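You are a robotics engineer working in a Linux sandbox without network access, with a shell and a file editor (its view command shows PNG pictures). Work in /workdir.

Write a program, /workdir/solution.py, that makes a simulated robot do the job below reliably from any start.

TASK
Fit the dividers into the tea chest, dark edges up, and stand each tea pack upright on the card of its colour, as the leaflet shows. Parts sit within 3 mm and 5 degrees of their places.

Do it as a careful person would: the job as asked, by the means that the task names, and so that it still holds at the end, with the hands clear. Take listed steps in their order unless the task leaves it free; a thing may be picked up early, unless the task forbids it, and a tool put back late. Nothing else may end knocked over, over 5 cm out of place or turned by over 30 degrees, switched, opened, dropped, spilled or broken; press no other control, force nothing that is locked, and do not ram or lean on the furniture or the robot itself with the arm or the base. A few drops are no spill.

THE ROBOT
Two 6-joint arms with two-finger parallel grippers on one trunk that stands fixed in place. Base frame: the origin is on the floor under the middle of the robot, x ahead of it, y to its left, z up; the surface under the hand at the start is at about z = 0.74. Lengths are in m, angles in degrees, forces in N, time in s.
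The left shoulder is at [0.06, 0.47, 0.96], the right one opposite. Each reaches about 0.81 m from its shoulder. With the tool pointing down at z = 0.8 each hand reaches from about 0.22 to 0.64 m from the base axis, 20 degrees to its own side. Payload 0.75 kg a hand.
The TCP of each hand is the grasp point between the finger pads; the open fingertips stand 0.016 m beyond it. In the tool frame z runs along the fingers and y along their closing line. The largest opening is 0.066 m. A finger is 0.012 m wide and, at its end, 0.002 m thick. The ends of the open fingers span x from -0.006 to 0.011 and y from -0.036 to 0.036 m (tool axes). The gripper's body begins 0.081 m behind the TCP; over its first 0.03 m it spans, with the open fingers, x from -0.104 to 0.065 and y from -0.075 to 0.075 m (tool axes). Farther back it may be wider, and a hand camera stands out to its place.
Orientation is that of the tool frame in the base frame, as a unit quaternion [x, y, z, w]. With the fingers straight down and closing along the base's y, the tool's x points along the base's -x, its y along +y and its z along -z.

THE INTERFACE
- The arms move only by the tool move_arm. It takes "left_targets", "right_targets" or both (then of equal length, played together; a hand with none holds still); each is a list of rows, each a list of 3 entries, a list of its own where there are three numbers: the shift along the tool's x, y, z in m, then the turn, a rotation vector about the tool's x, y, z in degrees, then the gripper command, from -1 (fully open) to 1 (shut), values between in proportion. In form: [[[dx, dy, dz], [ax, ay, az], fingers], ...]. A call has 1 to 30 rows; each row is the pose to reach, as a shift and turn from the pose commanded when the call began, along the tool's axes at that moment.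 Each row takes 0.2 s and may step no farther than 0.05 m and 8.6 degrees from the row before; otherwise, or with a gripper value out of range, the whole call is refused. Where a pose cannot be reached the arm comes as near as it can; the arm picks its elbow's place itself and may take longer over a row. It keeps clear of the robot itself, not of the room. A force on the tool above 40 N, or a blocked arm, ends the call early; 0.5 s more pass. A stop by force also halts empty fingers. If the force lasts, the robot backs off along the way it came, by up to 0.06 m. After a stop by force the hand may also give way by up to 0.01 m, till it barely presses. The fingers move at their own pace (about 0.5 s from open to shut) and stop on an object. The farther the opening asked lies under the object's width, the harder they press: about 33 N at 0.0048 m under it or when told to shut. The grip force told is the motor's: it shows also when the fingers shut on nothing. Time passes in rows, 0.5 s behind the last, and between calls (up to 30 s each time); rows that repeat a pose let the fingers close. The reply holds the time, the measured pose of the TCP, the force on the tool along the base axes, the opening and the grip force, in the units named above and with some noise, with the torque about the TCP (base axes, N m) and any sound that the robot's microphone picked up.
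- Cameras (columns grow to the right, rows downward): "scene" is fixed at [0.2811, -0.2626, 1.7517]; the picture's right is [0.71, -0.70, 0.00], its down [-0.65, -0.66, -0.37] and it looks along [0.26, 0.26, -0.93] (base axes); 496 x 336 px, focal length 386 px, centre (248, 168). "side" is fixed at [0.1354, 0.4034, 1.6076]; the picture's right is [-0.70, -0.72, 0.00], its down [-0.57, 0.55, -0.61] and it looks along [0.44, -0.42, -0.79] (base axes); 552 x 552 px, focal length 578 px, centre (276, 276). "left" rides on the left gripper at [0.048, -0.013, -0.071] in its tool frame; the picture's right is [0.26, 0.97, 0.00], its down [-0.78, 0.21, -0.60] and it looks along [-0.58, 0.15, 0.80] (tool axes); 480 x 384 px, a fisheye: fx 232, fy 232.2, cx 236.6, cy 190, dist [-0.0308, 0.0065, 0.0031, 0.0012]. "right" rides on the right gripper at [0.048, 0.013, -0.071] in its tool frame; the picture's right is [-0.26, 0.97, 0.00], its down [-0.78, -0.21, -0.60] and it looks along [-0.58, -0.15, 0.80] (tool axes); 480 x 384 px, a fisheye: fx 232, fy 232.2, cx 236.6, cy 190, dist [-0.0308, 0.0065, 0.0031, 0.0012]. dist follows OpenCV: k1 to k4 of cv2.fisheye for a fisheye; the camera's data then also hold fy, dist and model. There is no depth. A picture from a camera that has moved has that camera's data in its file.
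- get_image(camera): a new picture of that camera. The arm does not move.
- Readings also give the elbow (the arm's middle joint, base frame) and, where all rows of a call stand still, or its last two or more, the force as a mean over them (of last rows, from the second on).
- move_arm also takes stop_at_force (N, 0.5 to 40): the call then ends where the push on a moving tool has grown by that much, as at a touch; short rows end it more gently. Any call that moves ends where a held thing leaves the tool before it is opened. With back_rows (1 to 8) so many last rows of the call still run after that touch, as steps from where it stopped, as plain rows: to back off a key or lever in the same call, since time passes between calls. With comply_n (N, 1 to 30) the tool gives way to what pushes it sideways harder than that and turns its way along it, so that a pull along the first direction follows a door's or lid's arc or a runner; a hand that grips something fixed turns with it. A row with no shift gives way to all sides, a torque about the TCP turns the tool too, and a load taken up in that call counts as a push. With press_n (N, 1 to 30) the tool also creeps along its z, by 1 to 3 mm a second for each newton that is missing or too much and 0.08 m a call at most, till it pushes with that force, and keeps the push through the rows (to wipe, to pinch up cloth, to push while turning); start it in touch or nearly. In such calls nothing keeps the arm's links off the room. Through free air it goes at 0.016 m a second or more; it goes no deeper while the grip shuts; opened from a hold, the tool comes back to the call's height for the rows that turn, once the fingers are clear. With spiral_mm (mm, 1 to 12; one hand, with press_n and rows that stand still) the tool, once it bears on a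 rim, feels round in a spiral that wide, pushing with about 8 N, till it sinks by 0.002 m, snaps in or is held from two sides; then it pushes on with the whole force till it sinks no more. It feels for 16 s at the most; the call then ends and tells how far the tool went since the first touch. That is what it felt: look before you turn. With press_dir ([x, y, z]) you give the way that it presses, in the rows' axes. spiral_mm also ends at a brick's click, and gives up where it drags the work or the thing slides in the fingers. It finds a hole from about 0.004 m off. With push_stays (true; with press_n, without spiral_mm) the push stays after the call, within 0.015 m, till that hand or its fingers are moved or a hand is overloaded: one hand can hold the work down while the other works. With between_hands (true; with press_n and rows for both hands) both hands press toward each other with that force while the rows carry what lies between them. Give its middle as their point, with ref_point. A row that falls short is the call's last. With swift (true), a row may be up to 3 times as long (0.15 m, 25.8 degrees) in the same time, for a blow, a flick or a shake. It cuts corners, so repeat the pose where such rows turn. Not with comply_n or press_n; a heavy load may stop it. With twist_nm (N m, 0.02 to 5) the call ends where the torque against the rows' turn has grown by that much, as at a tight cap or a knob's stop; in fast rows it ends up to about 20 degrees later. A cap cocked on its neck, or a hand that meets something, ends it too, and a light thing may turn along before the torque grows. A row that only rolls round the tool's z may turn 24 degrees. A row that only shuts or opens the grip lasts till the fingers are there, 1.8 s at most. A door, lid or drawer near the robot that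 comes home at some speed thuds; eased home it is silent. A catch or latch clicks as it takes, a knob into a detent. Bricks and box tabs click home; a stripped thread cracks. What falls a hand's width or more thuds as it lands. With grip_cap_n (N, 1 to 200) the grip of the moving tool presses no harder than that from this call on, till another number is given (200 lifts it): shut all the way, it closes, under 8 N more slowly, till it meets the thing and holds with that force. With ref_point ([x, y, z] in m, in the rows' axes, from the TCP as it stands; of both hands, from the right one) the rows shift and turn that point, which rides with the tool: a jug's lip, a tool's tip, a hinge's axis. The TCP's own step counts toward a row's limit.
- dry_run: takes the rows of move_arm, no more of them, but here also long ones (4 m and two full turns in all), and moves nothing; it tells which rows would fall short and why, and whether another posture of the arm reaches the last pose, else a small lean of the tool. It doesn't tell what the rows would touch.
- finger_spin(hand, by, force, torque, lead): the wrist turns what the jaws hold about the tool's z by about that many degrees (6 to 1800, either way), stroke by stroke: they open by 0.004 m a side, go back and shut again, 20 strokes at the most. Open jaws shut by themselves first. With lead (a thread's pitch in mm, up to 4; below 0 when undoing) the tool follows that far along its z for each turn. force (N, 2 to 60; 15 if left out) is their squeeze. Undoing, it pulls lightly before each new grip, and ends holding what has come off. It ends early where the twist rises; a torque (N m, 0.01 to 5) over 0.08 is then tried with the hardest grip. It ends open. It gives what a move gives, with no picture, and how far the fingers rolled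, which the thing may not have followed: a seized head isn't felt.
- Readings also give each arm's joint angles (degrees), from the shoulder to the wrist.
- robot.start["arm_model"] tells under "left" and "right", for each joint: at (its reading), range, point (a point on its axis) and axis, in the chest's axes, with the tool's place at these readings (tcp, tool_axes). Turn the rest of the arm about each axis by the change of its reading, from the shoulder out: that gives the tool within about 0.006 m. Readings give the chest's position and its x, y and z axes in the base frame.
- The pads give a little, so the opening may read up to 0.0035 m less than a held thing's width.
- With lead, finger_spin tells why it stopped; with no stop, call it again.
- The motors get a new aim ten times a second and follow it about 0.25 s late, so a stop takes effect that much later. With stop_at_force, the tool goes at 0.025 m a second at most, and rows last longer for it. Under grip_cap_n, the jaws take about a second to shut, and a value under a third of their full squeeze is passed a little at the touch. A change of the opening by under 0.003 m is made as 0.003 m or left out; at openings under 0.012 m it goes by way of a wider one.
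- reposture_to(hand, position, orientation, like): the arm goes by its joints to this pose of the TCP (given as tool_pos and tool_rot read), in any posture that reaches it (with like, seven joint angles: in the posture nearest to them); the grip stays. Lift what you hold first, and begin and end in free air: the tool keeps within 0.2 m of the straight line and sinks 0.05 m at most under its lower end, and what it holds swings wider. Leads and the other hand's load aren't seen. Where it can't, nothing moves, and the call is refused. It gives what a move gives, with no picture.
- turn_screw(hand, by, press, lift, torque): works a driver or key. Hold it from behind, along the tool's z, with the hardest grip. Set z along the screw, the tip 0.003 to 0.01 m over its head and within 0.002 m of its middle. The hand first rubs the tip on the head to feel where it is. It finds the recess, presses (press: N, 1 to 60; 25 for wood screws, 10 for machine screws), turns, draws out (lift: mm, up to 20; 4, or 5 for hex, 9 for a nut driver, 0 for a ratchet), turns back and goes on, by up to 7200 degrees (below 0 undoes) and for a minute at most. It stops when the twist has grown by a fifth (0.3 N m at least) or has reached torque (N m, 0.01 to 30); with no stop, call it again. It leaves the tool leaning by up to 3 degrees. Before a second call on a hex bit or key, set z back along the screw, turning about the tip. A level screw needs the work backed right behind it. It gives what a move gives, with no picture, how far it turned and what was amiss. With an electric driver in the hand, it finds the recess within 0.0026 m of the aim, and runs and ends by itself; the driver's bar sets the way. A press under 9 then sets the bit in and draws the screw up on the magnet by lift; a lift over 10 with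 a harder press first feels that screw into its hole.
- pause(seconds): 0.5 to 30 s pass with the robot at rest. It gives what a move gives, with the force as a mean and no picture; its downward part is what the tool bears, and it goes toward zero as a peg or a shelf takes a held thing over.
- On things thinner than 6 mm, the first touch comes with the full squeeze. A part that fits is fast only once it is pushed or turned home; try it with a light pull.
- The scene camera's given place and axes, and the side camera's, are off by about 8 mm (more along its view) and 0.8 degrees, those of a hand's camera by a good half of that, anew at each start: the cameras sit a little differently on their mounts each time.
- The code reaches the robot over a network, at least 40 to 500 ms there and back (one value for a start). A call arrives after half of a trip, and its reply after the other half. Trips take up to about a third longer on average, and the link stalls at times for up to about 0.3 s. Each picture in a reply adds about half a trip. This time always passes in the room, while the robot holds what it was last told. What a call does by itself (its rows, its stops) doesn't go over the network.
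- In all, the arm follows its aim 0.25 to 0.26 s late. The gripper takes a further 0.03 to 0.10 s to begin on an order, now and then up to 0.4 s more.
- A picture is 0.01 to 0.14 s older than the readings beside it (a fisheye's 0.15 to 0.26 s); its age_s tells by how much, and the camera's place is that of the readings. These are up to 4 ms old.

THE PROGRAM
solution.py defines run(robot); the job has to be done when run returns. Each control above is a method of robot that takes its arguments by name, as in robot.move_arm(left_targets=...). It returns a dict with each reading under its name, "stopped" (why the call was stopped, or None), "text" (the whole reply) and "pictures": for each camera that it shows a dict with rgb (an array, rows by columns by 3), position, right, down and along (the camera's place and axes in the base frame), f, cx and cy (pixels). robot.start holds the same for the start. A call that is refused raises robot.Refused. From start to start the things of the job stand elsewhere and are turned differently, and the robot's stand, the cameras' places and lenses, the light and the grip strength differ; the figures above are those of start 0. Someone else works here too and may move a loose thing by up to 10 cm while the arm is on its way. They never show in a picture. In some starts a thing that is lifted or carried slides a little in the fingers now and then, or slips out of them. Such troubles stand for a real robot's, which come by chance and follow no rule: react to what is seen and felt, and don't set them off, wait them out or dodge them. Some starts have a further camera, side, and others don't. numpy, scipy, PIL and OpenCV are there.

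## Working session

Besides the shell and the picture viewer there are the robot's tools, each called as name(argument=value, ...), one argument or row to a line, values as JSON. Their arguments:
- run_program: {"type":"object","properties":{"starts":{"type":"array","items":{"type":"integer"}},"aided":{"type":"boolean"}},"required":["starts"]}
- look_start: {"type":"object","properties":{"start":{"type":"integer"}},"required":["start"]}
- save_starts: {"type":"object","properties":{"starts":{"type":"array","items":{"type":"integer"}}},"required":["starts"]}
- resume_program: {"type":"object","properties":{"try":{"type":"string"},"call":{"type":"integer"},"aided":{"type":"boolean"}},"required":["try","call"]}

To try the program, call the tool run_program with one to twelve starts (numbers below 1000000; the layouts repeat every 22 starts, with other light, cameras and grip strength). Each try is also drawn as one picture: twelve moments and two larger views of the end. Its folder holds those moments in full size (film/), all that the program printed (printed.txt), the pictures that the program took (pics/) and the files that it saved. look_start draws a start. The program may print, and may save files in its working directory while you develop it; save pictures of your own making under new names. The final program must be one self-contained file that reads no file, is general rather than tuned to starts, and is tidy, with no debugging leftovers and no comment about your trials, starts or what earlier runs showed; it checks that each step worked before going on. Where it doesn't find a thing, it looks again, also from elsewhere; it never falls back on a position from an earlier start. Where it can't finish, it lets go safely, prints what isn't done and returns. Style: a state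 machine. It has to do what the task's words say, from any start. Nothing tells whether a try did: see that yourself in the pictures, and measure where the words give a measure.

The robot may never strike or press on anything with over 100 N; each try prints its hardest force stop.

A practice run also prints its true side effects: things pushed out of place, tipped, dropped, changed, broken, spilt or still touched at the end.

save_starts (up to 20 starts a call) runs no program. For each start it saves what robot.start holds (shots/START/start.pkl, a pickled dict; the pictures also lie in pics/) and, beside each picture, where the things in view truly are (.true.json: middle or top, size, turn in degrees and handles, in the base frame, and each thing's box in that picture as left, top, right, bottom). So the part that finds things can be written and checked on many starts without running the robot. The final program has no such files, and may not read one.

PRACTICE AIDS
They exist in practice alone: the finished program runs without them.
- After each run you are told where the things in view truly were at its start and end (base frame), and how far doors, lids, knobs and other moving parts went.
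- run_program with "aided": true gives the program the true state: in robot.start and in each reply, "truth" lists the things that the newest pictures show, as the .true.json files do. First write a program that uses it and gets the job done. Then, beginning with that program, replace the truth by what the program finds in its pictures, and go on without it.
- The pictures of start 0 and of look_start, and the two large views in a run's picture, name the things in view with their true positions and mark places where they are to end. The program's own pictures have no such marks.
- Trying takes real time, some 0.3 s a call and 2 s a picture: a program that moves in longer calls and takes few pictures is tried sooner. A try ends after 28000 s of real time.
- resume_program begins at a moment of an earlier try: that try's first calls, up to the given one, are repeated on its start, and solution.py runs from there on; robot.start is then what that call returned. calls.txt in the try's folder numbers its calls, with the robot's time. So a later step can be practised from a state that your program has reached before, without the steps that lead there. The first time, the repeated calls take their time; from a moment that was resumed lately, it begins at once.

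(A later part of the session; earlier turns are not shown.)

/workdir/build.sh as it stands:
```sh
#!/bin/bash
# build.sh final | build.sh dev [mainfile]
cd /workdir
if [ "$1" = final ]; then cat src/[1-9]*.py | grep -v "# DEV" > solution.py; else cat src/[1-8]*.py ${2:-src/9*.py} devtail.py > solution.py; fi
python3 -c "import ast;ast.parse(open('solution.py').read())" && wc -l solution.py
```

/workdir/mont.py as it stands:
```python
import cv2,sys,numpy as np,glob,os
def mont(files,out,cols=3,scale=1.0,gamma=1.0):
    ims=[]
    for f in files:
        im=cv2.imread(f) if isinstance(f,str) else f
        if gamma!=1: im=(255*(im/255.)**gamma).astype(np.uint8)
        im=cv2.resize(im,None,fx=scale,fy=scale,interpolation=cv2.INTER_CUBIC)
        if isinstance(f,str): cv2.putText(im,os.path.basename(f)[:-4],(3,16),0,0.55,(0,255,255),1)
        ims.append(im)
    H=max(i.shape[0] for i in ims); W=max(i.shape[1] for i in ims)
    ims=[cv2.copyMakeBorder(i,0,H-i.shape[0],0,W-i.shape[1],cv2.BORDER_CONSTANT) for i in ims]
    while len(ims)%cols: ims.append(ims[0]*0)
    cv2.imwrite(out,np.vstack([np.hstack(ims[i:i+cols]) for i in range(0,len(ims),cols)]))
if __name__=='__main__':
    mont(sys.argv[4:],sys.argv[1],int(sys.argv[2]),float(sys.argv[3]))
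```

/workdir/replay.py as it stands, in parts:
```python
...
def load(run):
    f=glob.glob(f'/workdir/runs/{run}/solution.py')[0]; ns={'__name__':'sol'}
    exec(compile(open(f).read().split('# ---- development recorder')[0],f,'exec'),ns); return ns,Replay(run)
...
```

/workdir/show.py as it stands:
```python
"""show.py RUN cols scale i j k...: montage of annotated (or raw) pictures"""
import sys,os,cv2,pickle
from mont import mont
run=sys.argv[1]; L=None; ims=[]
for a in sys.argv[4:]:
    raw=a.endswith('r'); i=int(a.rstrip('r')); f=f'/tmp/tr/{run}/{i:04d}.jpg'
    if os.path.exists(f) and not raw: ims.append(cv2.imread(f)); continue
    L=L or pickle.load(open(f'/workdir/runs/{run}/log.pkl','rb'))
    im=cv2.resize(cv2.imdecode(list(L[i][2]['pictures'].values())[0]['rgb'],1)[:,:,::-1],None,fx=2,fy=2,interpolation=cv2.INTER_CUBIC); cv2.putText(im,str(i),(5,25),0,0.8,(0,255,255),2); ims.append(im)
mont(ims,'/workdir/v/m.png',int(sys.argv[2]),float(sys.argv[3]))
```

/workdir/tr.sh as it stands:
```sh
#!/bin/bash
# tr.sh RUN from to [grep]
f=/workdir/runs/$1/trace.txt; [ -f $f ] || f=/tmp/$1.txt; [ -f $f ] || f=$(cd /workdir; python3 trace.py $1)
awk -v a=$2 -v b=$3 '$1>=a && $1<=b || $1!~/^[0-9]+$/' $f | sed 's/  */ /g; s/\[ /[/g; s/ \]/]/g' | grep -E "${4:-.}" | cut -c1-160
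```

run_program(
  starts=[43],
  aided=true,
)

```text
start 43: the program ran to its end; ended at 109 s after 32 calls; force stops 0; side effects: none; picture: runs/026_start43/film.png
truly, at the start (base frame, m): long divider middle [0.688, 0.26, 0.773], turned -99.0 degrees; short divider middle [0.51, 0.288, 0.773], turned -99.0 degrees; short divider middle [0.57, 0.279, 0.773], turned -99.0 degrees; short divider middle [0.629, 0.269, 0.773], turned -99.0 degrees; black tea pack middle [0.51, -0.36, 0.785], turned -99.0 degrees; blue tea pack middle [0.439, -0.18, 0.785], turned -103.0 degrees; green tea pack middle [0.625, -0.298, 0.785], turned -103.0 degrees; yellow tea pack middle [0.409, -0.342, 0.785], turned -100.0 degrees; red tea pack middle [0.539, -0.199, 0.785], turned -102.0 degrees; orange tea pack middle [0.639, -0.217, 0.785], turned -101.0 degrees; purple tea pack middle [0.424, -0.261, 0.785], turned -98.0 degrees; white tea pack middle [0.536, -0.267, 0.785], turned -85.0 degrees; cheese pack middle [0.331, -0.752, 0.75], turned -9.0 degrees; raisin box middle [0.218, -0.732, 0.75], turned -12.0 degrees; cocoa drink box middle [0.095, -0.709, 0.757], turned -8.0 degrees; tea chest middle [0.533, 0.019, 0.77], turned -100.0 degrees
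truly, at the end (base frame, m): long divider middle [0.688, 0.26, 0.773], turned -99.0 degrees; short divider middle [0.51, 0.288, 0.773], turned -99.0 degrees; short divider middle [0.57, 0.279, 0.773], turned -99.0 degrees; short divider middle [0.629, 0.269, 0.773], turned -99.0 degrees; black tea pack middle [0.51, -0.36, 0.785], turned -99.0 degrees; blue tea pack middle [0.439, -0.18, 0.785], turned -103.0 degrees; green tea pack middle [0.625, -0.298, 0.785], turned -103.0 degrees; yellow tea pack middle [0.409, -0.342, 0.785], turned -100.0 degrees; red tea pack middle [0.539, -0.199, 0.785], turned -102.0 degrees; orange tea pack middle [0.639, -0.217, 0.785], turned -101.0 degrees; purple tea pack middle [0.424, -0.261, 0.785], turned -98.0 degrees; white tea pack middle [0.536, -0.267, 0.785], turned -85.0 degrees; raisin box middle [0.218, -0.732, 0.75], turned -12.0 degrees; cocoa drink box middle [0.095, -0.709, 0.757], turned -8.0 degrees; cheese pack middle [0.331, -0.752, 0.75], turned -9.0 degrees
end
```

```bash
cd /workdir && ls runs/025_start43 runs/026_start43; cat devtail.py; ./build.sh dev
```

```text
runs/025_start43:
calls.txt
film
film.png
log.pkl
pics
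printed.txt
solution.py
trace.txt

runs/026_start43:
calls.txt
film
film.png
log.pkl
pics
printed.txt
solution.py


# ---- development recorder
import pickle as _pickle, traceback as _tb
class _Rec:
    def __init__(s,r):
        s.r=r; s.start=r.start; s.Refused=r.Refused; s.log=[('start',{},s.slim(r.start))]
    def slim(s,rep):
        rep=dict(rep); rep['pictures']={k:{**d,'rgb':cv2.imencode('.png',d['rgb'])[1]} for k,d in rep.get('pictures',{}).items()}; return rep
    def __getattr__(s,name):
        def call(**kw):
            try: rep=getattr(s.r,name)(**kw)
            except s.r.Refused as e:
                s.log.append((name,kw,str(e))); raise
            s.log.append((name,kw,s.slim(rep))); return rep
        return call
_run=run
def run(robot):
    global REC
    REC=_Rec(robot)
    try: _run(REC)
    finally: _pickle.dump(REC.log,open('log.pkl','wb'))
1686 solution.py
```

run_program(
  starts=[34,43,46,47,48,49,50,51,52,53,54,55],
  aided=true,
)

```text
start 34: the program ran to its end; ended at 727 s after 445 calls; force stops 0; side effects: none; picture: runs/027_start34/film.png
truly, at the start (base frame, m): long divider middle [0.628, 0.264, 0.773], turned -93.0 degrees; short divider middle [0.448, 0.273, 0.773], turned -93.0 degrees; short divider middle [0.508, 0.27, 0.773], turned -93.0 degrees; short divider middle [0.568, 0.267, 0.773], turned -93.0 degrees; black tea pack middle [0.523, -0.404, 0.785], turned -92.0 degrees; blue tea pack middle [0.429, -0.235, 0.785], turned -96.0 degrees; green tea pack middle [0.629, -0.327, 0.785], turned -96.0 degrees; yellow tea pack middle [0.421, -0.399, 0.785], turned -93.0 degrees; red tea pack middle [0.531, -0.24, 0.785], turned -95.0 degrees; orange tea pack middle [0.633, -0.245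, 0.785], turned -94.0 degrees; purple tea pack middle [0.425, -0.317, 0.785], turned -91.0 degrees; white tea pack middle [0.551, -0.334, 0.785], turned -167.0 degrees; tea chest middle [0.497, -0.025, 0.77], turned -93.0 degrees; tea tray middle [0.527, -0.322, 0.746], turned -93.0 degrees
truly, at the end (base frame, m): long divider middle [0.496, -0.021, 0.774], turned -91.0 degrees; short divider middle [0.498, 0.027, 0.774], turned -1.0 degrees; short divider middle [0.496, -0.07, 0.774], turned -1.0 degrees; short divider middle [0.496, -0.022, 0.774], turned -1.0 degrees; black tea pack middle [0.536, 0.05, 0.792], turned -90.0 degrees; blue tea pack middle [0.536, 0.001, 0.792], turned -91.0 degrees; green tea pack middle [0.536, -0.047, 0.792], turned -91.0 degrees; yellow tea pack middle [0.535, -0.094, 0.792], turned -91.0 degrees; red tea pack middle [0.458, 0.051, 0.792], turned -91.0 degrees; orange tea pack middle [0.458, 0.003, 0.792], turned -90.0 degrees; purple tea pack middle [0.456, -0.046, 0.792], turned -91.0 degrees; white tea pack middle [0.456, -0.092, 0.792], turned -90.0 degrees; cocoa drink box middle [0.156, -0.803, 0.757], turned -1.0 degrees; raisin box middle [0.281, -0.81, 0.75], turned -5.0 degrees; cheese pack middle [0.396, -0.816, 0.75], turned -2.0 degrees; breakfast tray middle [0.483, 0.747, 0.749], turned -93.0 degrees

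start 43: the program ran to its end; ended at 776 s after 465 calls; force stops 0; side effects: none; picture: runs/027_start43/film.png
truly, at the start (base frame, m): long divider middle [0.688, 0.26, 0.773], turned -99.0 degrees; short divider middle [0.51, 0.288, 0.773], turned -99.0 degrees; short divider middle [0.57, 0.279, 0.773], turned -99.0 degrees; short divider middle [0.629, 0.269, 0.773], turned -99.0 degrees; black tea pack middle [0.51, -0.36, 0.785], turned -99.0 degrees; blue tea pack middle [0.439, -0.18, 0.785], turned -103.0 degrees; green tea pack middle [0.625, -0.298, 0.785], turned -103.0 degrees; yellow tea pack middle [0.409, -0.342, 0.785], turned -100.0 degrees; red tea pack middle [0.539, -0.199, 0.785], turned -102.0 degrees; orange tea pack middle [0.639, -0.217, 0.785], turned -101.0 degrees; purple tea pack middle [0.424, -0.261, 0.785], turned -98.0 degrees; white tea pack middle [0.536, -0.267, 0.785], turned -85.0 degrees; cheese pack middle [0.331, -0.752, 0.75], turned -9.0 degrees; raisin box middle [0.218, -0.732, 0.75], turned -12.0 degrees; cocoa drink box middle [0.095, -0.709, 0.757], turned -8.0 degrees; tea chest middle [0.533, 0.019, 0.77], turned -100.0 degrees
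truly, at the end (base frame, m): long divider middle [0.531, 0.024, 0.774], turned -84.0 degrees; short divider middle [0.527, 0.071, 0.774], turned 6.0 degrees; short divider middle [0.537, -0.025, 0.774], turned 6.0 degrees; short divider middle [0.532, 0.023, 0.774], turned 6.0 degrees; black tea pack middle [0.563, 0.099, 0.792], turned -84.0 degrees; blue tea pack middle [0.568, 0.051, 0.792], turned -85.0 degrees; green tea pack middle [0.572, 0.003, 0.792], turned -85.0 degrees; yellow tea pack middle [0.577, -0.044, 0.792], turned -86.0 degrees; red tea pack middle [0.485, 0.091, 0.792], turned -85.0 degrees; orange tea pack middle [0.491, 0.045, 0.792], turned -84.0 degrees; purple tea pack middle [0.494, -0.003, 0.792], turned -84.0 degrees; white tea pack middle [0.5, -0.052, 0.792], turned -85.0 degrees; raisin box middle [0.218, -0.732, 0.75], turned -12.0 degrees; cocoa drink box middle [0.095, -0.709, 0.757], turned -8.0 degrees; cheese pack middle [0.331, -0.752, 0.75], turned -9.0 degrees

start 46: the program ran to its end; ended at 841 s after 474 calls; force stops 0; side effects: none; picture: runs/027_start46/film.png
truly, at the start (base frame, m): long divider middle [0.647, 0.193, 0.773], turned -101.0 degrees; short divider middle [0.47, 0.227, 0.773], turned -101.0 degrees; short divider middle [0.529, 0.216, 0.773], turned -101.0 degrees; short divider middle [0.588, 0.204, 0.773], turned -101.0 degrees; black tea pack middle [0.478, -0.457, 0.785], turned -98.0 degrees; blue tea pack middle [0.404, -0.278, 0.785], turned -102.0 degrees; green tea pack middle [0.592, -0.392, 0.785], turned -102.0 degrees; yellow tea pack middle [0.377, -0.44, 0.785], turned -99.0 degrees; red tea pack middle [0.504, -0.295, 0.785], turned -101.0 degrees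; orange tea pack middle [0.605, -0.311, 0.785], turned -100.0 degrees; purple tea pack middle [0.39, -0.359, 0.785], turned -97.0 degrees; white tea pack middle [0.503, -0.365, 0.785], turned 45.0 degrees; tea chest middle [0.494, -0.077, 0.77], turned -99.0 degrees; tea tray middle [0.491, -0.376, 0.746], turned -99.0 degrees; divider holder middle [0.558, 0.21, 0.753], turned -101.0 degrees
truly, at the end (base frame, m): long divider middle [0.509, -0.051, 0.774], turned -113.0 degrees; short divider middle [0.527, -0.007, 0.774], turned -23.0 degrees; short divider middle [0.49, -0.095, 0.774], turned -23.0 degrees; short divider middle [0.509, -0.051, 0.774], turned -23.0 degrees; black tea pack middle [0.572, 0.001, 0.792], turned -112.0 degrees; blue tea pack middle [0.555, -0.045, 0.792], turned -113.0 degrees; green tea pack middle [0.536, -0.088, 0.792], turned -113.0 degrees; yellow tea pack middle [0.514, -0.133, 0.792], turned -113.0 degrees; red tea pack middle [0.5, 0.03, 0.792], turned -112.0 degrees; orange tea pack middle [0.326, -0.18, 0.772], turned -80.0 degrees; purple tea pack middle [0.463, -0.057, 0.792], turned -113.0 degrees; white tea pack middle [0.444, -0.102, 0.792], turned 68.0 degrees; raisin box middle [0.193, -0.834, 0.75], turned -11.0 degrees; cocoa drink box middle [0.07, -0.813, 0.757], turned -7.0 degrees; cheese pack middle [0.306, -0.852, 0.75], turned -8.0 degrees; tea tray middle [0.491, -0.376, 0.746], turned -99.0 degrees
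fit_part: the right arm stopped: stopped in row 17 (right hand): the held thing left the tool; the commanded pose is now the measured one
pick_fallen: the orange pack lies on its side
pick_fallen: the orange pack lies on its side
pick_fallen: the orange pack lies on its side
pick_fallen: the orange pack lies on its side
Not done: the orange pack is not in its place.
Not done: the chest is not back where it stood.

start 47: the program ran to its end; ended at 620 s after 424 calls; force stops 0; side effects: none; picture: runs/027_start47/film.png
truly, at the start (base frame, m): long divider middle [0.55, 0.304, 0.773], turned -76.0 degrees; short divider middle [0.375, 0.26, 0.773], turned -76.0 degrees; short divider middle [0.433, 0.275, 0.773], turned -76.0 degrees; short divider middle [0.492, 0.289, 0.773], turned -76.0 degrees; black tea pack middle [0.645, -0.385, 0.785], turned -76.0 degrees; blue tea pack middle [0.51, -0.248, 0.785], turned -80.0 degrees; green tea pack middle [0.727, -0.282, 0.785], turned -80.0 degrees; yellow tea pack middle [0.546, -0.408, 0.785], turned -77.0 degrees; red tea pack middle [0.609, -0.225, 0.785], turned -79.0 degrees; orange tea pack middle [0.708, -0.202, 0.785], turned -78.0 degrees; purple tea pack middle [0.528, -0.328, 0.785], turned -75.0 degrees; white tea pack middle [0.627, -0.305, 0.785], turned -74.0 degrees; cocoa drink box middle [0.402, -0.869, 0.757], turned 15.0 degrees; divider holder middle [0.463, 0.282, 0.753], turned -76.0 degrees; raisin box middle [0.524, -0.841, 0.75], turned 11.0 degrees; divider tray middle [0.482, 0.287, 0.746], turned -76.0 degrees
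truly, at the end (base frame, m): long divider middle [0.512, -0.027, 0.774], turned -94.0 degrees; short divider middle [0.516, 0.02, 0.774], turned -5.0 degrees; short divider middle [0.508, -0.075, 0.774], turned -5.0 degrees; short divider middle [0.512, -0.027, 0.774], turned -4.0 degrees; black tea pack middle [0.557, 0.041, 0.792], turned -94.0 degrees; blue tea pack middle [0.552, -0.006, 0.792], turned -95.0 degrees; green tea pack middle [0.55, -0.055, 0.792], turned -95.0 degrees; yellow tea pack middle [0.544, -0.102, 0.792], turned -94.0 degrees; red tea pack middle [0.477, 0.048, 0.792], turned -94.0 degrees; orange tea pack middle [0.475, 0.0, 0.792], turned -94.0 degrees; purple tea pack middle [0.471, -0.048, 0.792], turned -94.0 degrees; white tea pack middle [0.467, -0.095, 0.792], turned -95.0 degrees; breakfast tray middle [0.293, 0.711, 0.749], turned -77.0 degrees
fit_part: the long divider does not enter its first slot

start 48: the program ran to its end; ended at 662 s after 416 calls; force stops 0; side effects: none; picture: runs/027_start48/film.png
truly, at the start (base frame, m): long divider middle [0.58, 0.294, 0.773], turned -78.0 degrees; short divider middle [0.403, 0.258, 0.773], turned -78.0 degrees; short divider middle [0.462, 0.27, 0.773], turned -78.0 degrees; short divider middle [0.521, 0.282, 0.773], turned -78.0 degrees; black tea pack middle [0.628, -0.374, 0.785], turned -80.0 degrees; blue tea pack middle [0.501, -0.229, 0.785], turned -84.0 degrees; green tea pack middle [0.715, -0.277, 0.785], turned -84.0 degrees; yellow tea pack middle [0.528, -0.391, 0.785], turned -81.0 degrees; red tea pack middle [0.601, -0.213, 0.785], turned -83.0 degrees; orange tea pack middle [0.702, -0.196, 0.785], turned -82.0 degrees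; purple tea pack middle [0.514, -0.31, 0.785], turned -79.0 degrees; white tea pack middle [0.615, -0.293, 0.785], turned -78.0 degrees; divider holder middle [0.492, 0.276, 0.753], turned -78.0 degrees; cocoa drink box middle [0.357, -0.844, 0.757], turned 11.0 degrees; tea chest middle [0.522, -0.01, 0.77], turned -81.0 degrees; divider tray middle [0.511, 0.28, 0.746], turned -78.0 degrees
truly, at the end (base frame, m): long divider middle [0.52, -0.014, 0.774], turned -87.0 degrees; short divider middle [0.517, 0.034, 0.774], turned 4.0 degrees; short divider middle [0.523, -0.063, 0.774], turned 3.0 degrees; short divider middle [0.52, -0.015, 0.774], turned 3.0 degrees; black tea pack middle [0.555, 0.06, 0.792], turned -86.0 degrees; blue tea pack middle [0.557, 0.011, 0.792], turned -87.0 degrees; green tea pack middle [0.561, -0.036, 0.792], turned -86.0 degrees; yellow tea pack middle [0.563, -0.084, 0.792], turned -87.0 degrees; red tea pack middle [0.477, 0.055, 0.792], turned -86.0 degrees; orange tea pack middle [0.479, 0.007, 0.792], turned -86.0 degrees; purple tea pack middle [0.483, -0.041, 0.792], turned -87.0 degrees; white tea pack middle [0.485, -0.088, 0.792], turned -86.0 degrees; breakfast tray middle [0.34, 0.74, 0.749], turned -81.0 degrees; cocoa drink box middle [0.357, -0.844, 0.757], turned 11.0 degrees; raisin box middle [0.48, -0.823, 0.75], turned 7.0 degrees

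start 49: the program ran to its end; ended at 650 s after 442 calls; force stops 0; side effects: none; picture: runs/027_start49/film.png
truly, at the start (base frame, m): long divider middle [0.648, 0.236, 0.773], turned -96.0 degrees; short divider middle [0.469, 0.255, 0.773], turned -96.0 degrees; short divider middle [0.529, 0.248, 0.773], turned -96.0 degrees; short divider middle [0.588, 0.242, 0.773], turned -96.0 degrees; black tea pack middle [0.507, -0.425, 0.785], turned -95.0 degrees; blue tea pack middle [0.423, -0.251, 0.785], turned -99.0 degrees; green tea pack middle [0.617, -0.354, 0.785], turned -99.0 degrees; yellow tea pack middle [0.406, -0.414, 0.785], turned -96.0 degrees; red tea pack middle [0.524, -0.262, 0.785], turned -98.0 degrees; orange tea pack middle [0.626, -0.273, 0.785], turned -97.0 degrees; purple tea pack middle [0.414, -0.333, 0.785], turned -94.0 degrees; white tea pack middle [0.516, -0.344, 0.785], turned -93.0 degrees; tea chest middle [0.502, -0.045, 0.77], turned -96.0 degrees; tea tray middle [0.516, -0.344, 0.746], turned -96.0 degrees; divider holder middle [0.559, 0.245, 0.753], turned -96.0 degrees; divider tray middle [0.579, 0.243, 0.746], turned -96.0 degrees
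truly, at the end (base frame, m): long divider middle [0.5, -0.037, 0.774], turned -97.0 degrees; short divider middle [0.505, 0.011, 0.774], turned -7.0 degrees; short divider middle [0.494, -0.085, 0.774], turned -7.0 degrees; short divider middle [0.499, -0.037, 0.774], turned -7.0 degrees; black tea pack middle [0.547, 0.03, 0.792], turned -97.0 degrees; blue tea pack middle [0.541, -0.018, 0.792], turned -96.0 degrees; green tea pack middle [0.535, -0.066, 0.792], turned -97.0 degrees; yellow tea pack middle [0.528, -0.113, 0.792], turned -98.0 degrees; red tea pack middle [0.468, 0.039, 0.792], turned -96.0 degrees; orange tea pack middle [0.463, -0.009, 0.792], turned -97.0 degrees; purple tea pack middle [0.457, -0.057, 0.792], turned -97.0 degrees; white tea pack middle [0.451, -0.104, 0.792], turned -97.0 degrees; raisin box middle [0.244, -0.817, 0.75], turned -8.0 degrees; cocoa drink box middle [0.12, -0.804, 0.757], turned -4.0 degrees; cheese pack middle [0.358, -0.83, 0.75], turned -5.0 degrees; breakfast tray middle [0.53, 0.726, 0.749], turned -96.0 degrees

start 50: the program ran to its end; ended at 659 s after 429 calls; force stops 0; side effects: none; picture: runs/027_start50/film.png
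truly, at the start (base frame, m): long divider middle [0.647, 0.24, 0.773], turned -95.0 degrees; short divider middle [0.467, 0.256, 0.773], turned -95.0 degrees; short divider middle [0.527, 0.25, 0.773], turned -95.0 degrees; short divider middle [0.587, 0.245, 0.773], turned -95.0 degrees; black tea pack middle [0.517, -0.423, 0.785], turned -94.0 degrees; blue tea pack middle [0.43, -0.251, 0.785], turned -98.0 degrees; green tea pack middle [0.626, -0.351, 0.785], turned -98.0 degrees; yellow tea pack middle [0.416, -0.414, 0.785], turned -95.0 degrees; red tea pack middle [0.532, -0.26, 0.785], turned -97.0 degrees; orange tea pack middle [0.633, -0.269, 0.785], turned -96.0 degrees; purple tea pack middle [0.423, -0.333, 0.785], turned -93.0 degrees; white tea pack middle [0.525, -0.342, 0.785], turned -92.0 degrees; tea tray middle [0.525, -0.342, 0.746], turned -95.0 degrees; tea chest middle [0.506, -0.044, 0.77], turned -95.0 degrees; divider holder middle [0.557, 0.248, 0.753], turned -95.0 degrees
truly, at the end (base frame, m): long divider middle [0.501, -0.037, 0.774], turned -96.0 degrees; short divider middle [0.506, 0.011, 0.774], turned -6.0 degrees; short divider middle [0.496, -0.084, 0.774], turned -6.0 degrees; short divider middle [0.502, -0.037, 0.774], turned -6.0 degrees; black tea pack middle [0.547, 0.029, 0.792], turned -95.0 degrees; blue tea pack middle [0.542, -0.017, 0.792], turned -96.0 degrees; green tea pack middle [0.538, -0.064, 0.792], turned -96.0 degrees; yellow tea pack middle [0.532, -0.113, 0.792], turned -96.0 degrees; red tea pack middle [0.469, 0.039, 0.792], turned -96.0 degrees; orange tea pack middle [0.466, -0.01, 0.792], turned -95.0 degrees; purple tea pack middle [0.461, -0.057, 0.792], turned -96.0 degrees;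 white tea pack middle [0.454, -0.105, 0.792], turned -96.0 degrees; cocoa drink box middle [0.136, -0.809, 0.757], turned -3.0 degrees; raisin box middle [0.261, -0.82, 0.75], turned -7.0 degrees; cheese pack middle [0.375, -0.83, 0.75], turned -4.0 degrees; breakfast tray middle [0.52, 0.728, 0.749], turned -95.0 degrees

start 51: the program ran to its end; ended at 839 s after 480 calls; force stops 0; side effects: none; picture: runs/027_start51/film.png
truly, at the start (base frame, m): long divider middle [0.696, 0.295, 0.773], turned -100.0 degrees; short divider middle [0.518, 0.327, 0.773], turned -100.0 degrees; short divider middle [0.578, 0.317, 0.773], turned -100.0 degrees; short divider middle [0.637, 0.306, 0.773], turned -100.0 degrees; black tea pack middle [0.507, -0.354, 0.785], turned -99.0 degrees; blue tea pack middle [0.436, -0.174, 0.785], turned -103.0 degrees; green tea pack middle [0.622, -0.291, 0.785], turned -103.0 degrees; yellow tea pack middle [0.407, -0.335, 0.785], turned -100.0 degrees; red tea pack middle [0.536, -0.192, 0.785], turned -102.0 degrees; orange tea pack middle [0.637, -0.21, 0.785], turned -101.0 degrees; purple tea pack middle [0.422, -0.255, 0.785], turned -98.0 degrees; white tea pack middle [0.496, -0.276, 0.785], turned 18.0 degrees; tea tray middle [0.522, -0.273, 0.746], turned -100.0 degrees; tea chest middle [0.53, 0.025, 0.77], turned -100.0 degrees; divider holder middle [0.607, 0.311, 0.753], turned -100.0 degrees; divider tray middle [0.627, 0.308, 0.746], turned -100.0 degrees
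truly, at the end (base frame, m): long divider middle [0.524, 0.027, 0.774], turned -84.0 degrees; short divider middle [0.52, 0.075, 0.774], turned 6.0 degrees; short divider middle [0.529, -0.021, 0.774], turned 6.0 degrees; short divider middle [0.524, 0.028, 0.774], turned 6.0 degrees; black tea pack middle [0.556, 0.103, 0.792], turned 96.0 degrees; blue tea pack middle [0.561, 0.055, 0.792], turned -84.0 degrees; green tea pack middle [0.565, 0.007, 0.792], turned -84.0 degrees; yellow tea pack middle [0.57, -0.04, 0.792], turned -84.0 degrees; red tea pack middle [0.478, 0.094, 0.792], turned -84.0 degrees; orange tea pack middle [0.483, 0.047, 0.792], turned -84.0 degrees; purple tea pack middle [0.486, -0.002, 0.792], turned -84.0 degrees; white tea pack middle [0.492, -0.049, 0.792], turned 95.0 degrees; raisin box middle [0.217, -0.726, 0.75], turned -12.0 degrees; cocoa drink box middle [0.094, -0.704, 0.757], turned -8.0 degrees; cheese pack middle [0.33, -0.746, 0.75], turned -9.0 degrees
fit_part: the long divider does not go home

start 52: the program ran to its end; ended at 622 s after 384 calls; force stops 0; side effects: none; picture: runs/027_start52/film.png
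truly, at the start (base frame, m): long divider middle [0.613, 0.272, 0.773], turned -93.0 degrees; short divider middle [0.433, 0.28, 0.773], turned -93.0 degrees; short divider middle [0.493, 0.278, 0.773], turned -93.0 degrees; short divider middle [0.553, 0.275, 0.773], turned -93.0 degrees; black tea pack middle [0.525, -0.371, 0.785], turned -91.0 degrees; blue tea pack middle [0.428, -0.204, 0.785], turned -95.0 degrees; green tea pack middle [0.63, -0.293, 0.785], turned -95.0 degrees; yellow tea pack middle [0.423, -0.368, 0.785], turned -92.0 degrees; red tea pack middle [0.53, -0.207, 0.785], turned -94.0 degrees; orange tea pack middle [0.632, -0.211, 0.785], turned -93.0 degrees; purple tea pack middle [0.426, -0.286, 0.785], turned -90.0 degrees; white tea pack middle [0.528, -0.289, 0.785], turned -89.0 degrees; tea chest middle [0.493, 0.007, 0.77], turned -92.0 degrees; divider holder middle [0.523, 0.276, 0.753], turned -93.0 degrees; divider tray middle [0.543, 0.275, 0.746], turned -93.0 degrees; tea tray middle [0.528, -0.289, 0.746], turned -92.0 degrees
truly, at the end (base frame, m): long divider middle [0.486, 0.005, 0.774], turned -81.0 degrees; short divider middle [0.479, 0.052, 0.774], turned 9.0 degrees; short divider middle [0.493, -0.043, 0.774], turned 9.0 degrees; short divider middle [0.486, 0.005, 0.774], turned 8.0 degrees; black tea pack middle [0.514, 0.08, 0.792], turned -82.0 degrees; blue tea pack middle [0.522, 0.035, 0.792], turned -81.0 degrees; green tea pack middle [0.527, -0.014, 0.792], turned -82.0 degrees; yellow tea pack middle [0.536, -0.062, 0.792], turned -82.0 degrees; red tea pack middle [0.437, 0.07, 0.792], turned -81.0 degrees; orange tea pack middle [0.444, 0.022, 0.792], turned -81.0 degrees; purple tea pack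 middle [0.45, -0.025, 0.792], turned -83.0 degrees; white tea pack middle [0.457, -0.073, 0.792], turned -81.0 degrees; cocoa drink box middle [0.165, -0.777, 0.757], turned 0.0 degrees; raisin box middle [0.29, -0.781, 0.75], turned -4.0 degrees; cheese pack middle [0.405, -0.785, 0.75], turned -1.0 degrees; breakfast tray middle [0.465, 0.779, 0.749], turned -92.0 degrees

start 53: the program ran to its end; ended at 682 s after 439 calls; force stops 0; side effects: none; picture: runs/027_start53/film.png
truly, at the start (base frame, m): long divider middle [0.635, 0.322, 0.773], turned -94.0 degrees; short divider middle [0.455, 0.333, 0.773], turned -94.0 degrees; short divider middle [0.515, 0.329, 0.773], turned -94.0 degrees; short divider middle [0.575, 0.326, 0.773], turned -94.0 degrees; black tea pack middle [0.536, -0.364, 0.785], turned -92.0 degrees; blue tea pack middle [0.442, -0.195, 0.785], turned -96.0 degrees; green tea pack middle [0.642, -0.287, 0.785], turned -96.0 degrees; yellow tea pack middle [0.434, -0.359, 0.785], turned -93.0 degrees; red tea pack middle [0.544, -0.2, 0.785], turned -95.0 degrees; orange tea pack middle [0.646, -0.205, 0.785], turned -94.0 degrees; purple tea pack middle [0.438, -0.277, 0.785], turned -91.0 degrees; white tea pack middle [0.559, -0.303, 0.785], turned 85.0 degrees; tea chest middle [0.509, 0.015, 0.77], turned -93.0 degrees
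truly, at the end (base frame, m): long divider middle [0.499, 0.012, 0.774], turned -81.0 degrees; short divider middle [0.492, 0.059, 0.774], turned 9.0 degrees; short divider middle [0.507, -0.035, 0.774], turned 9.0 degrees; short divider middle [0.499, 0.012, 0.774], turned 9.0 degrees; black tea pack middle [0.526, 0.089, 0.792], turned -81.0 degrees; blue tea pack middle [0.533, 0.041, 0.792], turned -81.0 degrees; green tea pack middle [0.541, -0.006, 0.792], turned -81.0 degrees; yellow tea pack middle [0.549, -0.053, 0.792], turned -81.0 degrees; red tea pack middle [0.448, 0.076, 0.792], turned -80.0 degrees; orange tea pack middle [0.458, 0.03, 0.792], turned -81.0 degrees; purple tea pack middle [0.464, -0.019, 0.792], turned -81.0 degrees; white tea pack middle [0.471, -0.064, 0.792], turned 98.0 degrees; cocoa drink box middle [0.171, -0.765, 0.757], turned -1.0 degrees; raisin box middle [0.296, -0.771, 0.75], turned -5.0 degrees; cheese pack middle [0.411, -0.777, 0.75], turned -2.0 degrees; breakfast tray middle [0.492, 0.786, 0.749], turned -93.0 degrees

start 54: the program ran to its end; ended at 810 s after 493 calls; force stops 0; side effects: none; picture: runs/027_start54/film.png
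truly, at the start (base frame, m): long divider middle [0.63, 0.312, 0.773], turned -87.0 degrees; short divider middle [0.45, 0.303, 0.773], turned -87.0 degrees; short divider middle [0.51, 0.306, 0.773], turned -87.0 degrees; short divider middle [0.57, 0.309, 0.773], turned -87.0 degrees; black tea pack middle [0.593, -0.363, 0.785], turned -86.0 degrees; blue tea pack middle [0.483, -0.204, 0.785], turned -90.0 degrees; green tea pack middle [0.691, -0.276, 0.785], turned -90.0 degrees; yellow tea pack middle [0.491, -0.368, 0.785], turned -87.0 degrees; red tea pack middle [0.585, -0.199, 0.785], turned -89.0 degrees; orange tea pack middle [0.687, -0.194, 0.785], turned -88.0 degrees; purple tea pack middle [0.487, -0.286, 0.785], turned -85.0 degrees; white tea pack middle [0.6, -0.274, 0.785], turned -102.0 degrees; cocoa drink box middle [0.269, -0.797, 0.757], turned 5.0 degrees; tea chest middle [0.53, 0.012, 0.77], turned -87.0 degrees; raisin box middle [0.394, -0.791, 0.75], turned 1.0 degrees; divider holder middle [0.54, 0.308, 0.753], turned -87.0 degrees
truly, at the end (base frame, m): long divider middle [0.525, 0.008, 0.774], turned -83.0 degrees; short divider middle [0.519, 0.056, 0.774], turned 8.0 degrees; short divider middle [0.532, -0.04, 0.774], turned 8.0 degrees; short divider middle [0.525, 0.009, 0.774], turned 8.0 degrees; black tea pack middle [0.553, 0.084, 0.792], turned -82.0 degrees; blue tea pack middle [0.56, 0.036, 0.792], turned -83.0 degrees; green tea pack middle [0.566, -0.011, 0.792], turned -82.0 degrees; yellow tea pack middle [0.571, -0.058, 0.792], turned -84.0 degrees; red tea pack middle [0.476, 0.075, 0.792], turned -83.0 degrees; orange tea pack middle [0.483, 0.026, 0.792], turned -82.0 degrees; purple tea pack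 middle [0.488, -0.02, 0.792], turned -82.0 degrees; white tea pack middle [0.495, -0.069, 0.792], turned -82.0 degrees; cocoa drink box middle [0.269, -0.797, 0.757], turned 5.0 degrees; raisin box middle [0.394, -0.791, 0.75], turned 1.0 degrees; breakfast tray middle [0.437, 0.778, 0.749], turned -87.0 degrees; cheese pack middle [0.509, -0.785, 0.75], turned 4.0 degrees

start 55: the program ran to its end; ended at 618 s after 408 calls; force stops 0; side effects: none; picture: runs/027_start55/film.png
truly, at the start (base frame, m): long divider middle [0.602, 0.33, 0.773], turned -87.0 degrees; short divider middle [0.422, 0.321, 0.773], turned -87.0 degrees; short divider middle [0.482, 0.324, 0.773], turned -87.0 degrees; short divider middle [0.542, 0.327, 0.773], turned -87.0 degrees; black tea pack middle [0.56, -0.344, 0.785], turned -87.0 degrees; blue tea pack middle [0.453, -0.183, 0.785], turned -91.0 degrees; green tea pack middle [0.659, -0.259, 0.785], turned -91.0 degrees; yellow tea pack middle [0.458, -0.347, 0.785], turned -88.0 degrees; red tea pack middle [0.555, -0.18, 0.785], turned -90.0 degrees; orange tea pack middle [0.657, -0.177, 0.785], turned -89.0 degrees; purple tea pack middle [0.455, -0.265, 0.785], turned -86.0 degrees; white tea pack middle [0.557, -0.262, 0.785], turned -85.0 degrees; tea chest middle [0.502, 0.03, 0.77], turned -87.0 degrees; tea tray middle [0.557, -0.262, 0.746], turned -88.0 degrees; divider holder middle [0.512, 0.326, 0.753], turned -87.0 degrees; divider tray middle [0.532, 0.327, 0.746], turned -87.0 degrees
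truly, at the end (base frame, m): long divider middle [0.498, 0.021, 0.774], turned -76.0 degrees; short divider middle [0.487, 0.068, 0.774], turned 14.0 degrees; short divider middle [0.51, -0.026, 0.774], turned 14.0 degrees; short divider middle [0.499, 0.021, 0.774], turned 14.0 degrees; black tea pack middle [0.518, 0.099, 0.792], turned -75.0 degrees; blue tea pack middle [0.53, 0.054, 0.792], turned -76.0 degrees; green tea pack middle [0.543, 0.006, 0.792], turned -76.0 degrees; yellow tea pack middle [0.554, -0.041, 0.792], turned -76.0 degrees; red tea pack middle [0.443, 0.08, 0.792], turned -75.0 degrees; orange tea pack middle [0.454, 0.035, 0.792], turned -76.0 degrees; purple tea pack middle [0.466, -0.012, 0.792], turned -76.0 degrees; white tea pack middle [0.478, -0.06, 0.792], turned -77.0 degrees; cocoa drink box middle [0.243, -0.78, 0.757], turned 5.0 degrees; raisin box middle [0.368, -0.773, 0.75], turned 1.0 degrees; breakfast tray middle [0.408, 0.796, 0.749], turned -87.0 degrees; cheese pack middle [0.483, -0.767, 0.75], turned 4.0 degrees
```

```bash
cd /workdir && for r in 46 47 51; do echo 027_start$r; done | OMP_NUM_THREADS=1 OPENBLAS_NUM_THREADS=1 xargs -P2 -n1 python3 trace.py >/dev/null; for r in 47 51; do a=$(grep "STATE fit_part" runs/027_start$r/trace.txt | head -1 | awk '{print $1}'); b=$(grep "PRINT" runs/027_start$r/trace.txt | head -1 | awk '{print $1}'); echo == $r; ./tr.sh 027_start$r $a $b "FEEL|SEEN|SLID|>|fit chest" | sed 's/err .* w=/w=/'; done
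```

```text
== 47
 62 > run
 64 fit chest q=0.95 n=430 d= [0.6 -0.2 -1.8] [-0.34 0.01 -0.12]
 64 SEEN [8.7 -0.1 69.9 6.3 -1.3 100.1] [7.5 -0.7 85.] [0.13 -9.08 -0.35]
 64 > enter_near_slot
 66 FEEL l [332. 7. 838.] w=7.0 F=[2.0, -6.1, -0.1] at [3.1 -2.5 36.7 0.2 -3.7 70.2]
 67 fit chest q=0.94 n=377 d= [-0.2 2.4 -0.] [-0.14 -0.08 0.17]
 67 SEEN [4.9 -2.1 37.4 2.1 -4.1 70.] [3.5 -3.1 53.7] [-0.05 -9.83 -0.6]
 70 FEEL l [332. 11. 837.] w=7.0 F=[2.2, -6.8, -1.2] at [2.8 -2.2 37.1 -0.4 -3.6 71.9]
 71 fit chest q=0.94 n=379 d= [-0.4 2.8 -0.] [-0.05 -0.05 0.34]
 71 SEEN [4.9 -1.5 37. 1.9 -4. 71.] [3.4 -2.7 54.] [0.12 -10.25 -0.72]
 74 FEEL l [331. 15. 837.] w=7.0 F=[2.1, -5.5, -1.1] at [2.5 -3.5 37.5 -0.6 -4.6 71.7]
 75 fit chest q=0.93 n=381 d= [-0.5 2.8 -0.1] [-0.01 0.01 0.27]
 75 SEEN [4.6 -3.3 37.3 1.6 -5.1 71.2] [3.1 -4.2 54.2] [0.13 -10.23 -0.53]
== 51
 74 > run
 76 fit chest q=0.94 n=452 d= [1.1 0.4 0.3] [-0. -0.04 0.15]
 76 SEEN [8.8 -3.1 67.9 6.3 -4.3 98.8] [7.5 -3.7 83.3] [0.5 -9.31 -0.3]
 77 > enter_near_slot
 81 FEEL l [328. 38. 836.] w=7.0 F=[2.8, -3.2, -0.7] at [1.2 0.5 35.7 -1.5 1.2 67.6]
 82 fit chest q=0.87 n=393 d= [0.2 0.1 0.1] [-0. -0.05 0.]
 82 SEEN [0.6 0.1 35.6 -2. 0.4 66.5] [-0.7 0.3 51.1] [-0.06 -9.31 0.08]
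 82 > enter_far_slot
 83 FEEL l [328. 32. 824.] w=7.0 F=[-2.9, 5.9, 2.7] at [-0.5 0.2 39. -0.5 0.7 41.4]
 84 fit chest q=0.88 n=359 d= [-0.7 -0.5 0.1] [-0.07 0. -0.06]
 84 SEEN [-1. -0.1 37.9 -1. 1.8 42.1] [-1. 0.9 40.] [-0.07 -1.26 0.56]
 85 FEEL l [328. 29. 802.] w=7.0 F=[-7.6, 14.0, 23.9] at [-0.2 1.2 31.8 -0.2 2.9 33.1]
 85 > finish
 86 FEEL l [328. 29. 810.] w=7.0 F=[0.1, 1.3, 7.2] at [1. 2.2 30.7 1. 3. 32.3]
 87 SLID long divider [-0.2 0.6 -4.3] [-0.23 -0.68 0.44]
 87 fit chest q=0.87 n=335 d= [1.4 -2.1 -0.] [-0.08 -0.04 -0.35]
 87 SEEN [-1.5 -0. 25.1 -1.6 3.4 28.8] [-1.6 1.7 27.] [-0.08 -1.1 1.02]
 88 FEEL l [329. 27. 809.] w=7.0 F=[-1.9, 2.0, 6.0] at [1.1 2.5 25. 1.1 4. 26.3]
 89 SLID long divider [3.7 -0.8 9.] [-0.08 -7.94 -0.6]
 89 fit chest q=0.87 n=329 d= [1. -2.3 0.1] [0.02 -0.02 -0.55]
 89 SEEN [3. 0.6 20.8 1.1 1.5 48.] [2. 1.1 34.4] [0.33 -8.21 0.31]
 91 FEEL l [331. 23. 811.] w=7.0 F=[0.2, -0.5, 0.7] at [1.3 1.7 30.5 1.3 2.4 31.7]
 92 SLID long divider [3.5 -0.1 3.4] [0.09 -8.03 -0.45]
 92 fit chest q=0.88 n=339 d= [0.6 -2. -0.3] [-0.04 -0.04 -0.43]
 92 SEEN [3.4 0.8 21. 1.4 1.2 48.2] [2.4 1. 34.6] [0.29 -8.21 0.14]
 94 FEEL l [332. 20. 810.] w=7.0 F=[0.7, -2.4, 5.4] at [1.3 1. 30.9 1.3 1.8 31.3]
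 95 SLID long divider [3.2 0. 3.5] [0.04 -7.94 -0.28]
 95 fit chest q=0.90 n=337 d= [0.9 -1.7 -0.1] [-0.09 -0.03 0.17]
 95 SEEN [3.3 0.5 21.4 1.6 -0.2 47.5] [2.5 0.2 34.4] [0.4 -7.85 -0.21]
```

```bash
cd /workdir && cat > tt.py <<'E'
import sys,pickle
L=pickle.load(open(f'runs/{sys.argv[1]}/log.pkl','rb'))
for i in range(int(sys.argv[3]),int(sys.argv[4])+1):
    r=L[i][2]
    if isinstance(r,dict) and r['pictures']:
        print(i,*[(t['centre'],t['yaw'],t.get('tilt'),t.get('foot_top_z')) for t in r.get('truth',[]) if any(n in t['name'] for n in sys.argv[2].split(','))])
E
python3 tt.py 027_start51 "long div,chest" 82 95;  python3 tt.py 027_start47 "long div,chest" 64 85; ./tr.sh 027_start47 64 86 "move|FEEL|SEEN" | sed 's/w=.* at/at/'
```

```text
82 ([0.324, 0.007, 0.825], -85.0, 10, [0.785, 0.864]) ([0.324, 0.004, 0.77], -85.0, 0, [0.74, 0.8])
84 ([0.325, 0.004, 0.815], -85.0, 4, [0.786, 0.844]) ([0.324, 0.004, 0.77], -85.0, 0, [0.74, 0.8])
87 ([0.326, 0.002, 0.809], -85.0, 8, [0.773, 0.844]) ([0.325, 0.002, 0.77], -86.0, 0, [0.74, 0.8])
89 ([0.327, 0.0, 0.808], -86.0, 9, [0.771, 0.845]) ([0.326, -0.001, 0.77], -86.0, 0, [0.74, 0.8])
92 ([0.328, -0.001, 0.808], -86.0, 8, [0.772, 0.845]) ([0.327, -0.002, 0.77], -87.0, 0, [0.74, 0.8])
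95 ([0.328, -0.003, 0.808], -87.0, 8, [0.773, 0.844]) ([0.328, -0.003, 0.77], -86.0, 0, [0.74, 0.8])
64 ([0.337, -0.027, 0.859], -90.0, 9, [0.821, 0.897]) ([0.337, -0.023, 0.77], -89.0, 0, [0.74, 0.8])
67 ([0.334, -0.021, 0.827], -90.0, 10, [0.788, 0.867]) ([0.337, -0.021, 0.77], -89.0, 0, [0.74, 0.8])
71 ([0.333, -0.018, 0.828], -90.0, 11, [0.787, 0.868]) ([0.336, -0.018, 0.77], -89.0, 0, [0.74, 0.8])
75 ([0.332, -0.015, 0.828], -89.0, 11, [0.787, 0.868]) ([0.336, -0.015, 0.77], -89.0, 0, [0.74, 0.8])
79 ([0.335, -0.019, 0.854], -89.0, 10, [0.815, 0.894]) ([0.336, -0.015, 0.77], -89.0, 0, [0.74, 0.8])
82 ([0.335, -0.011, 0.826], -89.0, 11, [0.786, 0.866]) ([0.336, -0.015, 0.77], -89.0, 0, [0.74, 0.8])
84 ([0.336, -0.015, 0.811], -89.0, 2, [0.785, 0.837]) ([0.336, -0.015, 0.77], -89.0, 0, [0.74, 0.8])
 64 SEEN [8.7 -0.1 69.9 6.3 -1.3 100.1] [7.5 -0.7 85.] [0.13 -9.08 -0.35]
 65 move l [332. -4. 838.] err [0.1 0.4 -0.] [0.5 -0.1 -0.2] at [9.2 0.4 36.7 6.8 -0.3 67.2]
 66 FEEL l [332. 7. 838.] err [-3. -3.8 1.] [-0.4 -0.1 -0.3] at [3.1 -2.5 36.7 0.2 -3.7 70.2]
 67 SEEN [4.9 -2.1 37.4 2.1 -4.1 70.] [3.5 -3.1 53.7] [-0.05 -9.83 -0.6]
 68 move l [332. -2. 837.] err [-0. 1. -0.8] [0.2 0.1 -0.] at [8.8 -0. 35.6 6.2 -0.1 66.9]
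 69 move l [332. -2. 837.] err [0.4 -0.3 -0.2] [-0. -0.2 -0.1] at [10.4 0.6 35.9 7.6 0.3 68.1]
 70 FEEL l [332. 11. 837.] err [-2.8 -4.6 1.9] [-0.9 -0.3 -0.4] at [2.8 -2.2 37.1 -0.4 -3.6 71.9]
 71 SEEN [4.9 -1.5 37. 1.9 -4. 71.] [3.4 -2.7 54.] [0.12 -10.25 -0.72]
 72 move l [331. 1. 837.] err [-0.3 1.3 -0.2] [-0.2 0.1 -0.] at [8.9 -0.3 35.8 6.1 -0.3 68.3]
 73 move l [331. 1. 837.] err [0. -0.2 -0.6] [-0.1 0. 0.1] at [10.2 -0.1 35.5 7.5 0.2 67.8]
 74 FEEL l [331. 15. 837.] err [-4. -5.9 2.1] [-0.7 -0.4 -0.3] at [2.5 -3.5 37.5 -0.6 -4.6 71.7]
 75 SEEN [4.6 -3.3 37.3 1.6 -5.1 71.2] [3.1 -4.2 54.2] [0.13 -10.23 -0.53]
 76 FEEL l [326. 9. 839.] err [0.4 -0.4 0.5] [0. -0.2 0.] at [5. -2.8 37.7 2. -4.6 71.6]
 77 move l [327. 9. 871.] err [0.9 0.5 -1.5] [-0. -0.2 -0.] at [4.6 -1.7 68. 1.5 -3.7 102.]
 78 move l [331. 4. 867.] err [-0.2 1.2 -0.9] [-0.2 -0.1 0.] at [8.9 -0.1 65.1 6.1 -0.1 97.7]
 79 SEEN [8.4 -0.9 65. 5.8 -0.7 96.6] [7.1 -0.8 80.8] [-0.03 -9.54 0.03]
 80 move l [331. 3. 837.] err [-0.1 -0.2 0.4] [-0.1 -0.1 -0.1] at [10.3 0.1 36.5 7.6 -0.2 68.7]
 81 FEEL l [331. 14. 837.] err [-0.2 -1.8 0.9] [-0.1 -0.2 0.1] at [0.9 -0.2 36.9 -1.9 -0.1 69.4]
 82 SEEN [0.7 -0.7 36.7 -1.9 -0.5 68.5] [-0.6 -0.6 52.6] [-0.13 -9.58 0.04]
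 83 FEEL l [331. 8. 826.] err [0.7 -1.3 -0.1] [-0.3 -0.2 -0.1] at [0.1 1. 35.6 0. 0.6 38.7]
 84 SEEN [-0.5 0.3 36.1 -0.5 0.2 38.6] [-0.5 0.2 37.3] [-0.03 -0.77 -0.03]
 85 FEEL l [331. 6. 803.] err [0.7 -0.1 1.4] [-0. -0.1 0.1] at [0.2 0.6 15.4 0.2 1. 15.5]
 86 FEEL l [331. 6. 785.] err [0.7 -1. 4.5] [-0.3 -0.3 -0.1] at [1.2 1. 0.1 1.2 0.8 1.2]
```

```bash
cd /workdir && b=$(grep "PRINT" runs/027_start46/trace.txt | head -1 | awk '{print $1}'); ./tr.sh 027_start46 $((b-9)) $((b+12)) "move|FEEL|SEEN|SLID|>|grip|STATE|SOUGHT|fit orange" | head -40; python3 tt.py 027_start46 "orange,chest" $((b-9)) $((b+8)); python3 - <<E
import pickle
L=pickle.load(open('runs/027_start46/log.pkl','rb'))
print(len(L[$b][1]['right_targets'])); print('\n'.join(l for l in L[$b][2]['text'].split('\n') if not l.startswith(('left','truth','chest'))))
E
```

```text
 338 fit orange pack q=0.95 n=153 d= [-1.6 0.3 -1.5] [0.04 -0.51 -1.08]
 339 move r [601. -320. 853.] err [1.7 0.1 3.9] [0.1 -0.6 0.5] w=54.2 F=[-0.4, -0.1, 1.0]
 340 move r [601. -320. 853.] err [-0.4 -0.5 -0.] [0.1 0.1 -0.1] w=54.2 F=[-2.5, -0.6, 0.9]
 341 fit orange pack q=0.95 n=153 d= [-0.3 0. -1.6] [-0.04 -0.46 -0.22]
 342 move r [600. -320. 816.] err [0.6 1.3 1.4] [0.2 -0.2 -0.] w=54.2 F=[1.1, 0.1, 1.0]
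 343 move r [600. -320. 816.] err [-0.2 -0.3 -0.6] [-0.2 0. -0.1] w=54.2 F=[-2.0, -0.6, 0.4]
 344 fit orange pack q=0.92 n=148 d= [-0.3 -0.3 -1.4] [-0.16 -0.41 -0.21]
 345 grip (0.0, 10) w=33.9
 346 move r [600. -321. 924.] err [0.2 0.5 -1.3] [0. 0.2 -0.] w=33.9 F=[-0.6, 0.7, -1.6]
 346 STATE fit_part orange pack t=604
 346 > run
 347 STATE back_off orange pack t=609
 348 FEEL r [336. -65. 924.] err [1.1 0.9 4.3] [0.6 -0.3 0.1] w=0.0 F=[-0.3, 0.5, -1.2] at [51.9 -68.2 106.9] [0.47 -0.46 -2.66]
 349 grip (8.0,) w=8.1
 350 move r [337. -64. 930.] err [0.8 0.7 5.1] [0.3 -0.3 0.] w=8.1 F=[-0.6, 0.3, -1.8]
 350 STATE seek_part orange pack t=612
 351 move r [379. -61. 946.] err [2.3 1.8 17.4] [1.6 -1.2 -0.1] w=65.8 F=[-0.8, -1.1, 0.8]
 353 move r [265. -12. 936.] err [0.3 4.5 11.] [1.5 -0.7 0.3] w=65.8 F=[0.8, 3.6, -0.2]
 355 move r [325. -160. 936.] err [2.4 3.3 12.6] [1.9 -1.2 0.] w=65.8 F=[0.6, 0.6, 0.4]
 356 SOUGHT [0.93, 0.88, 0.94] None [281. -189. 771.] up [0.99 0.14 0.]
 356 STATE fit_packs orange pack t=621
 356 STATE pick_part purple pack t=621
 357 move r [386. -365. 895.] err [5.4 5.2 10.2] [1.6 -1.5 0.6] w=53.6 F=[-0.2, 0.6, 0.7]
 359 move r [385. -365. 853.] err [5.7 4.3 8.2] [1.4 -1.7 0.2] w=53.6 F=[-0.4, 1.0, 0.6]
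338 ([0.605, -0.311, 0.785], -100.0, 0, [0.744, 0.826]) ([0.811, -0.117, 0.873], -100.0, 0, [0.74, 1.005]) ([0.323, -0.015, 0.77], -87.0, 0, [0.74, 0.8])
341 ([0.605, -0.311, 0.785], -100.0, 0, [0.744, 0.826]) ([0.811, -0.117, 0.873], -100.0, 0, [0.74, 1.005]) ([0.323, -0.015, 0.77], -87.0, 0, [0.74, 0.8])
344 ([0.605, -0.311, 0.785], -100.0, 0, [0.744, 0.826]) ([0.811, -0.117, 0.873], -100.0, 0, [0.74, 1.005]) ([0.323, -0.015, 0.77], -87.0, 0, [0.74, 0.8])
352 ([0.326, -0.18, 0.772], -80.0, 90, [0.74, 0.805]) ([0.323, -0.015, 0.77], -87.0, 0, [0.74, 0.8])
354 ([0.326, -0.18, 0.772], -80.0, 90, [0.74, 0.805]) ([0.323, -0.015, 0.77], -87.0, 0, [0.74, 0.8])
22
time: 608.6
right_tool_pos: [0.3342, -0.0528, 0.9268]
right_tool_rot: [-0.026, 0.995, 0.015, 0.1]
right_ft_force: [-1.3, -1.9, -0.4]
right_ft_torque: [-0.01, 0.0, 0.04]
right_width: 0.0151
right_grip_force: 0.1
right_joint angles: [60.2, 25.7, 0.0, 80.1, -9.6, 67.0, 60.2]
right_elbow: [0.1519, -0.3101, 1.2038]
right joints allow a turn about the tool's z of: [110.0, -230.0]
stopped in row 17 (right hand): the held thing left the tool; the commanded pose is now the measured one
```

```bash
cd /workdir && python3 show.py 027_start46 3 0.65 352r 354r 356r 338r 20r 18r; sed -n 14,24p runs/027_start46/calls.txt | tr '\n' ';'
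```

```text
14 28.5 s get_image;15 31.8 s move_arm;16 32.1 s get_image;17 36.6 s move_arm;18 36.9 s get_image;19 38.3 s move_arm;20 40.5 s reposture_to;21 44.0 s move_arm;22 45.1 s move_arm;23 45.5 s get_image;24 47.1 s move_arm;Traceback (most recent call last):
  File "/workdir/show.py", line 9, in <module>
    im=cv2.resize(cv2.imdecode(list(L[i][2]['pictures'].values())[0]['rgb'],1)[:,:,::-1],None,fx=2,fy=2,interpolation=cv2.INTER_CUBIC); cv2.putText(im,str(i),(5,25),0,0.8,(0,255,255),2); ims.append(im)
                               ~~~~~~~~~~~~~~~~~~~~~~~~~~~~~~~~~~^^^
IndexError: list index out of range
```

```bash
cd /workdir && python3 show.py 027_start46 3 0.65 352r 354r 356r 338r 344r 18r
```

```text
(no output)
```

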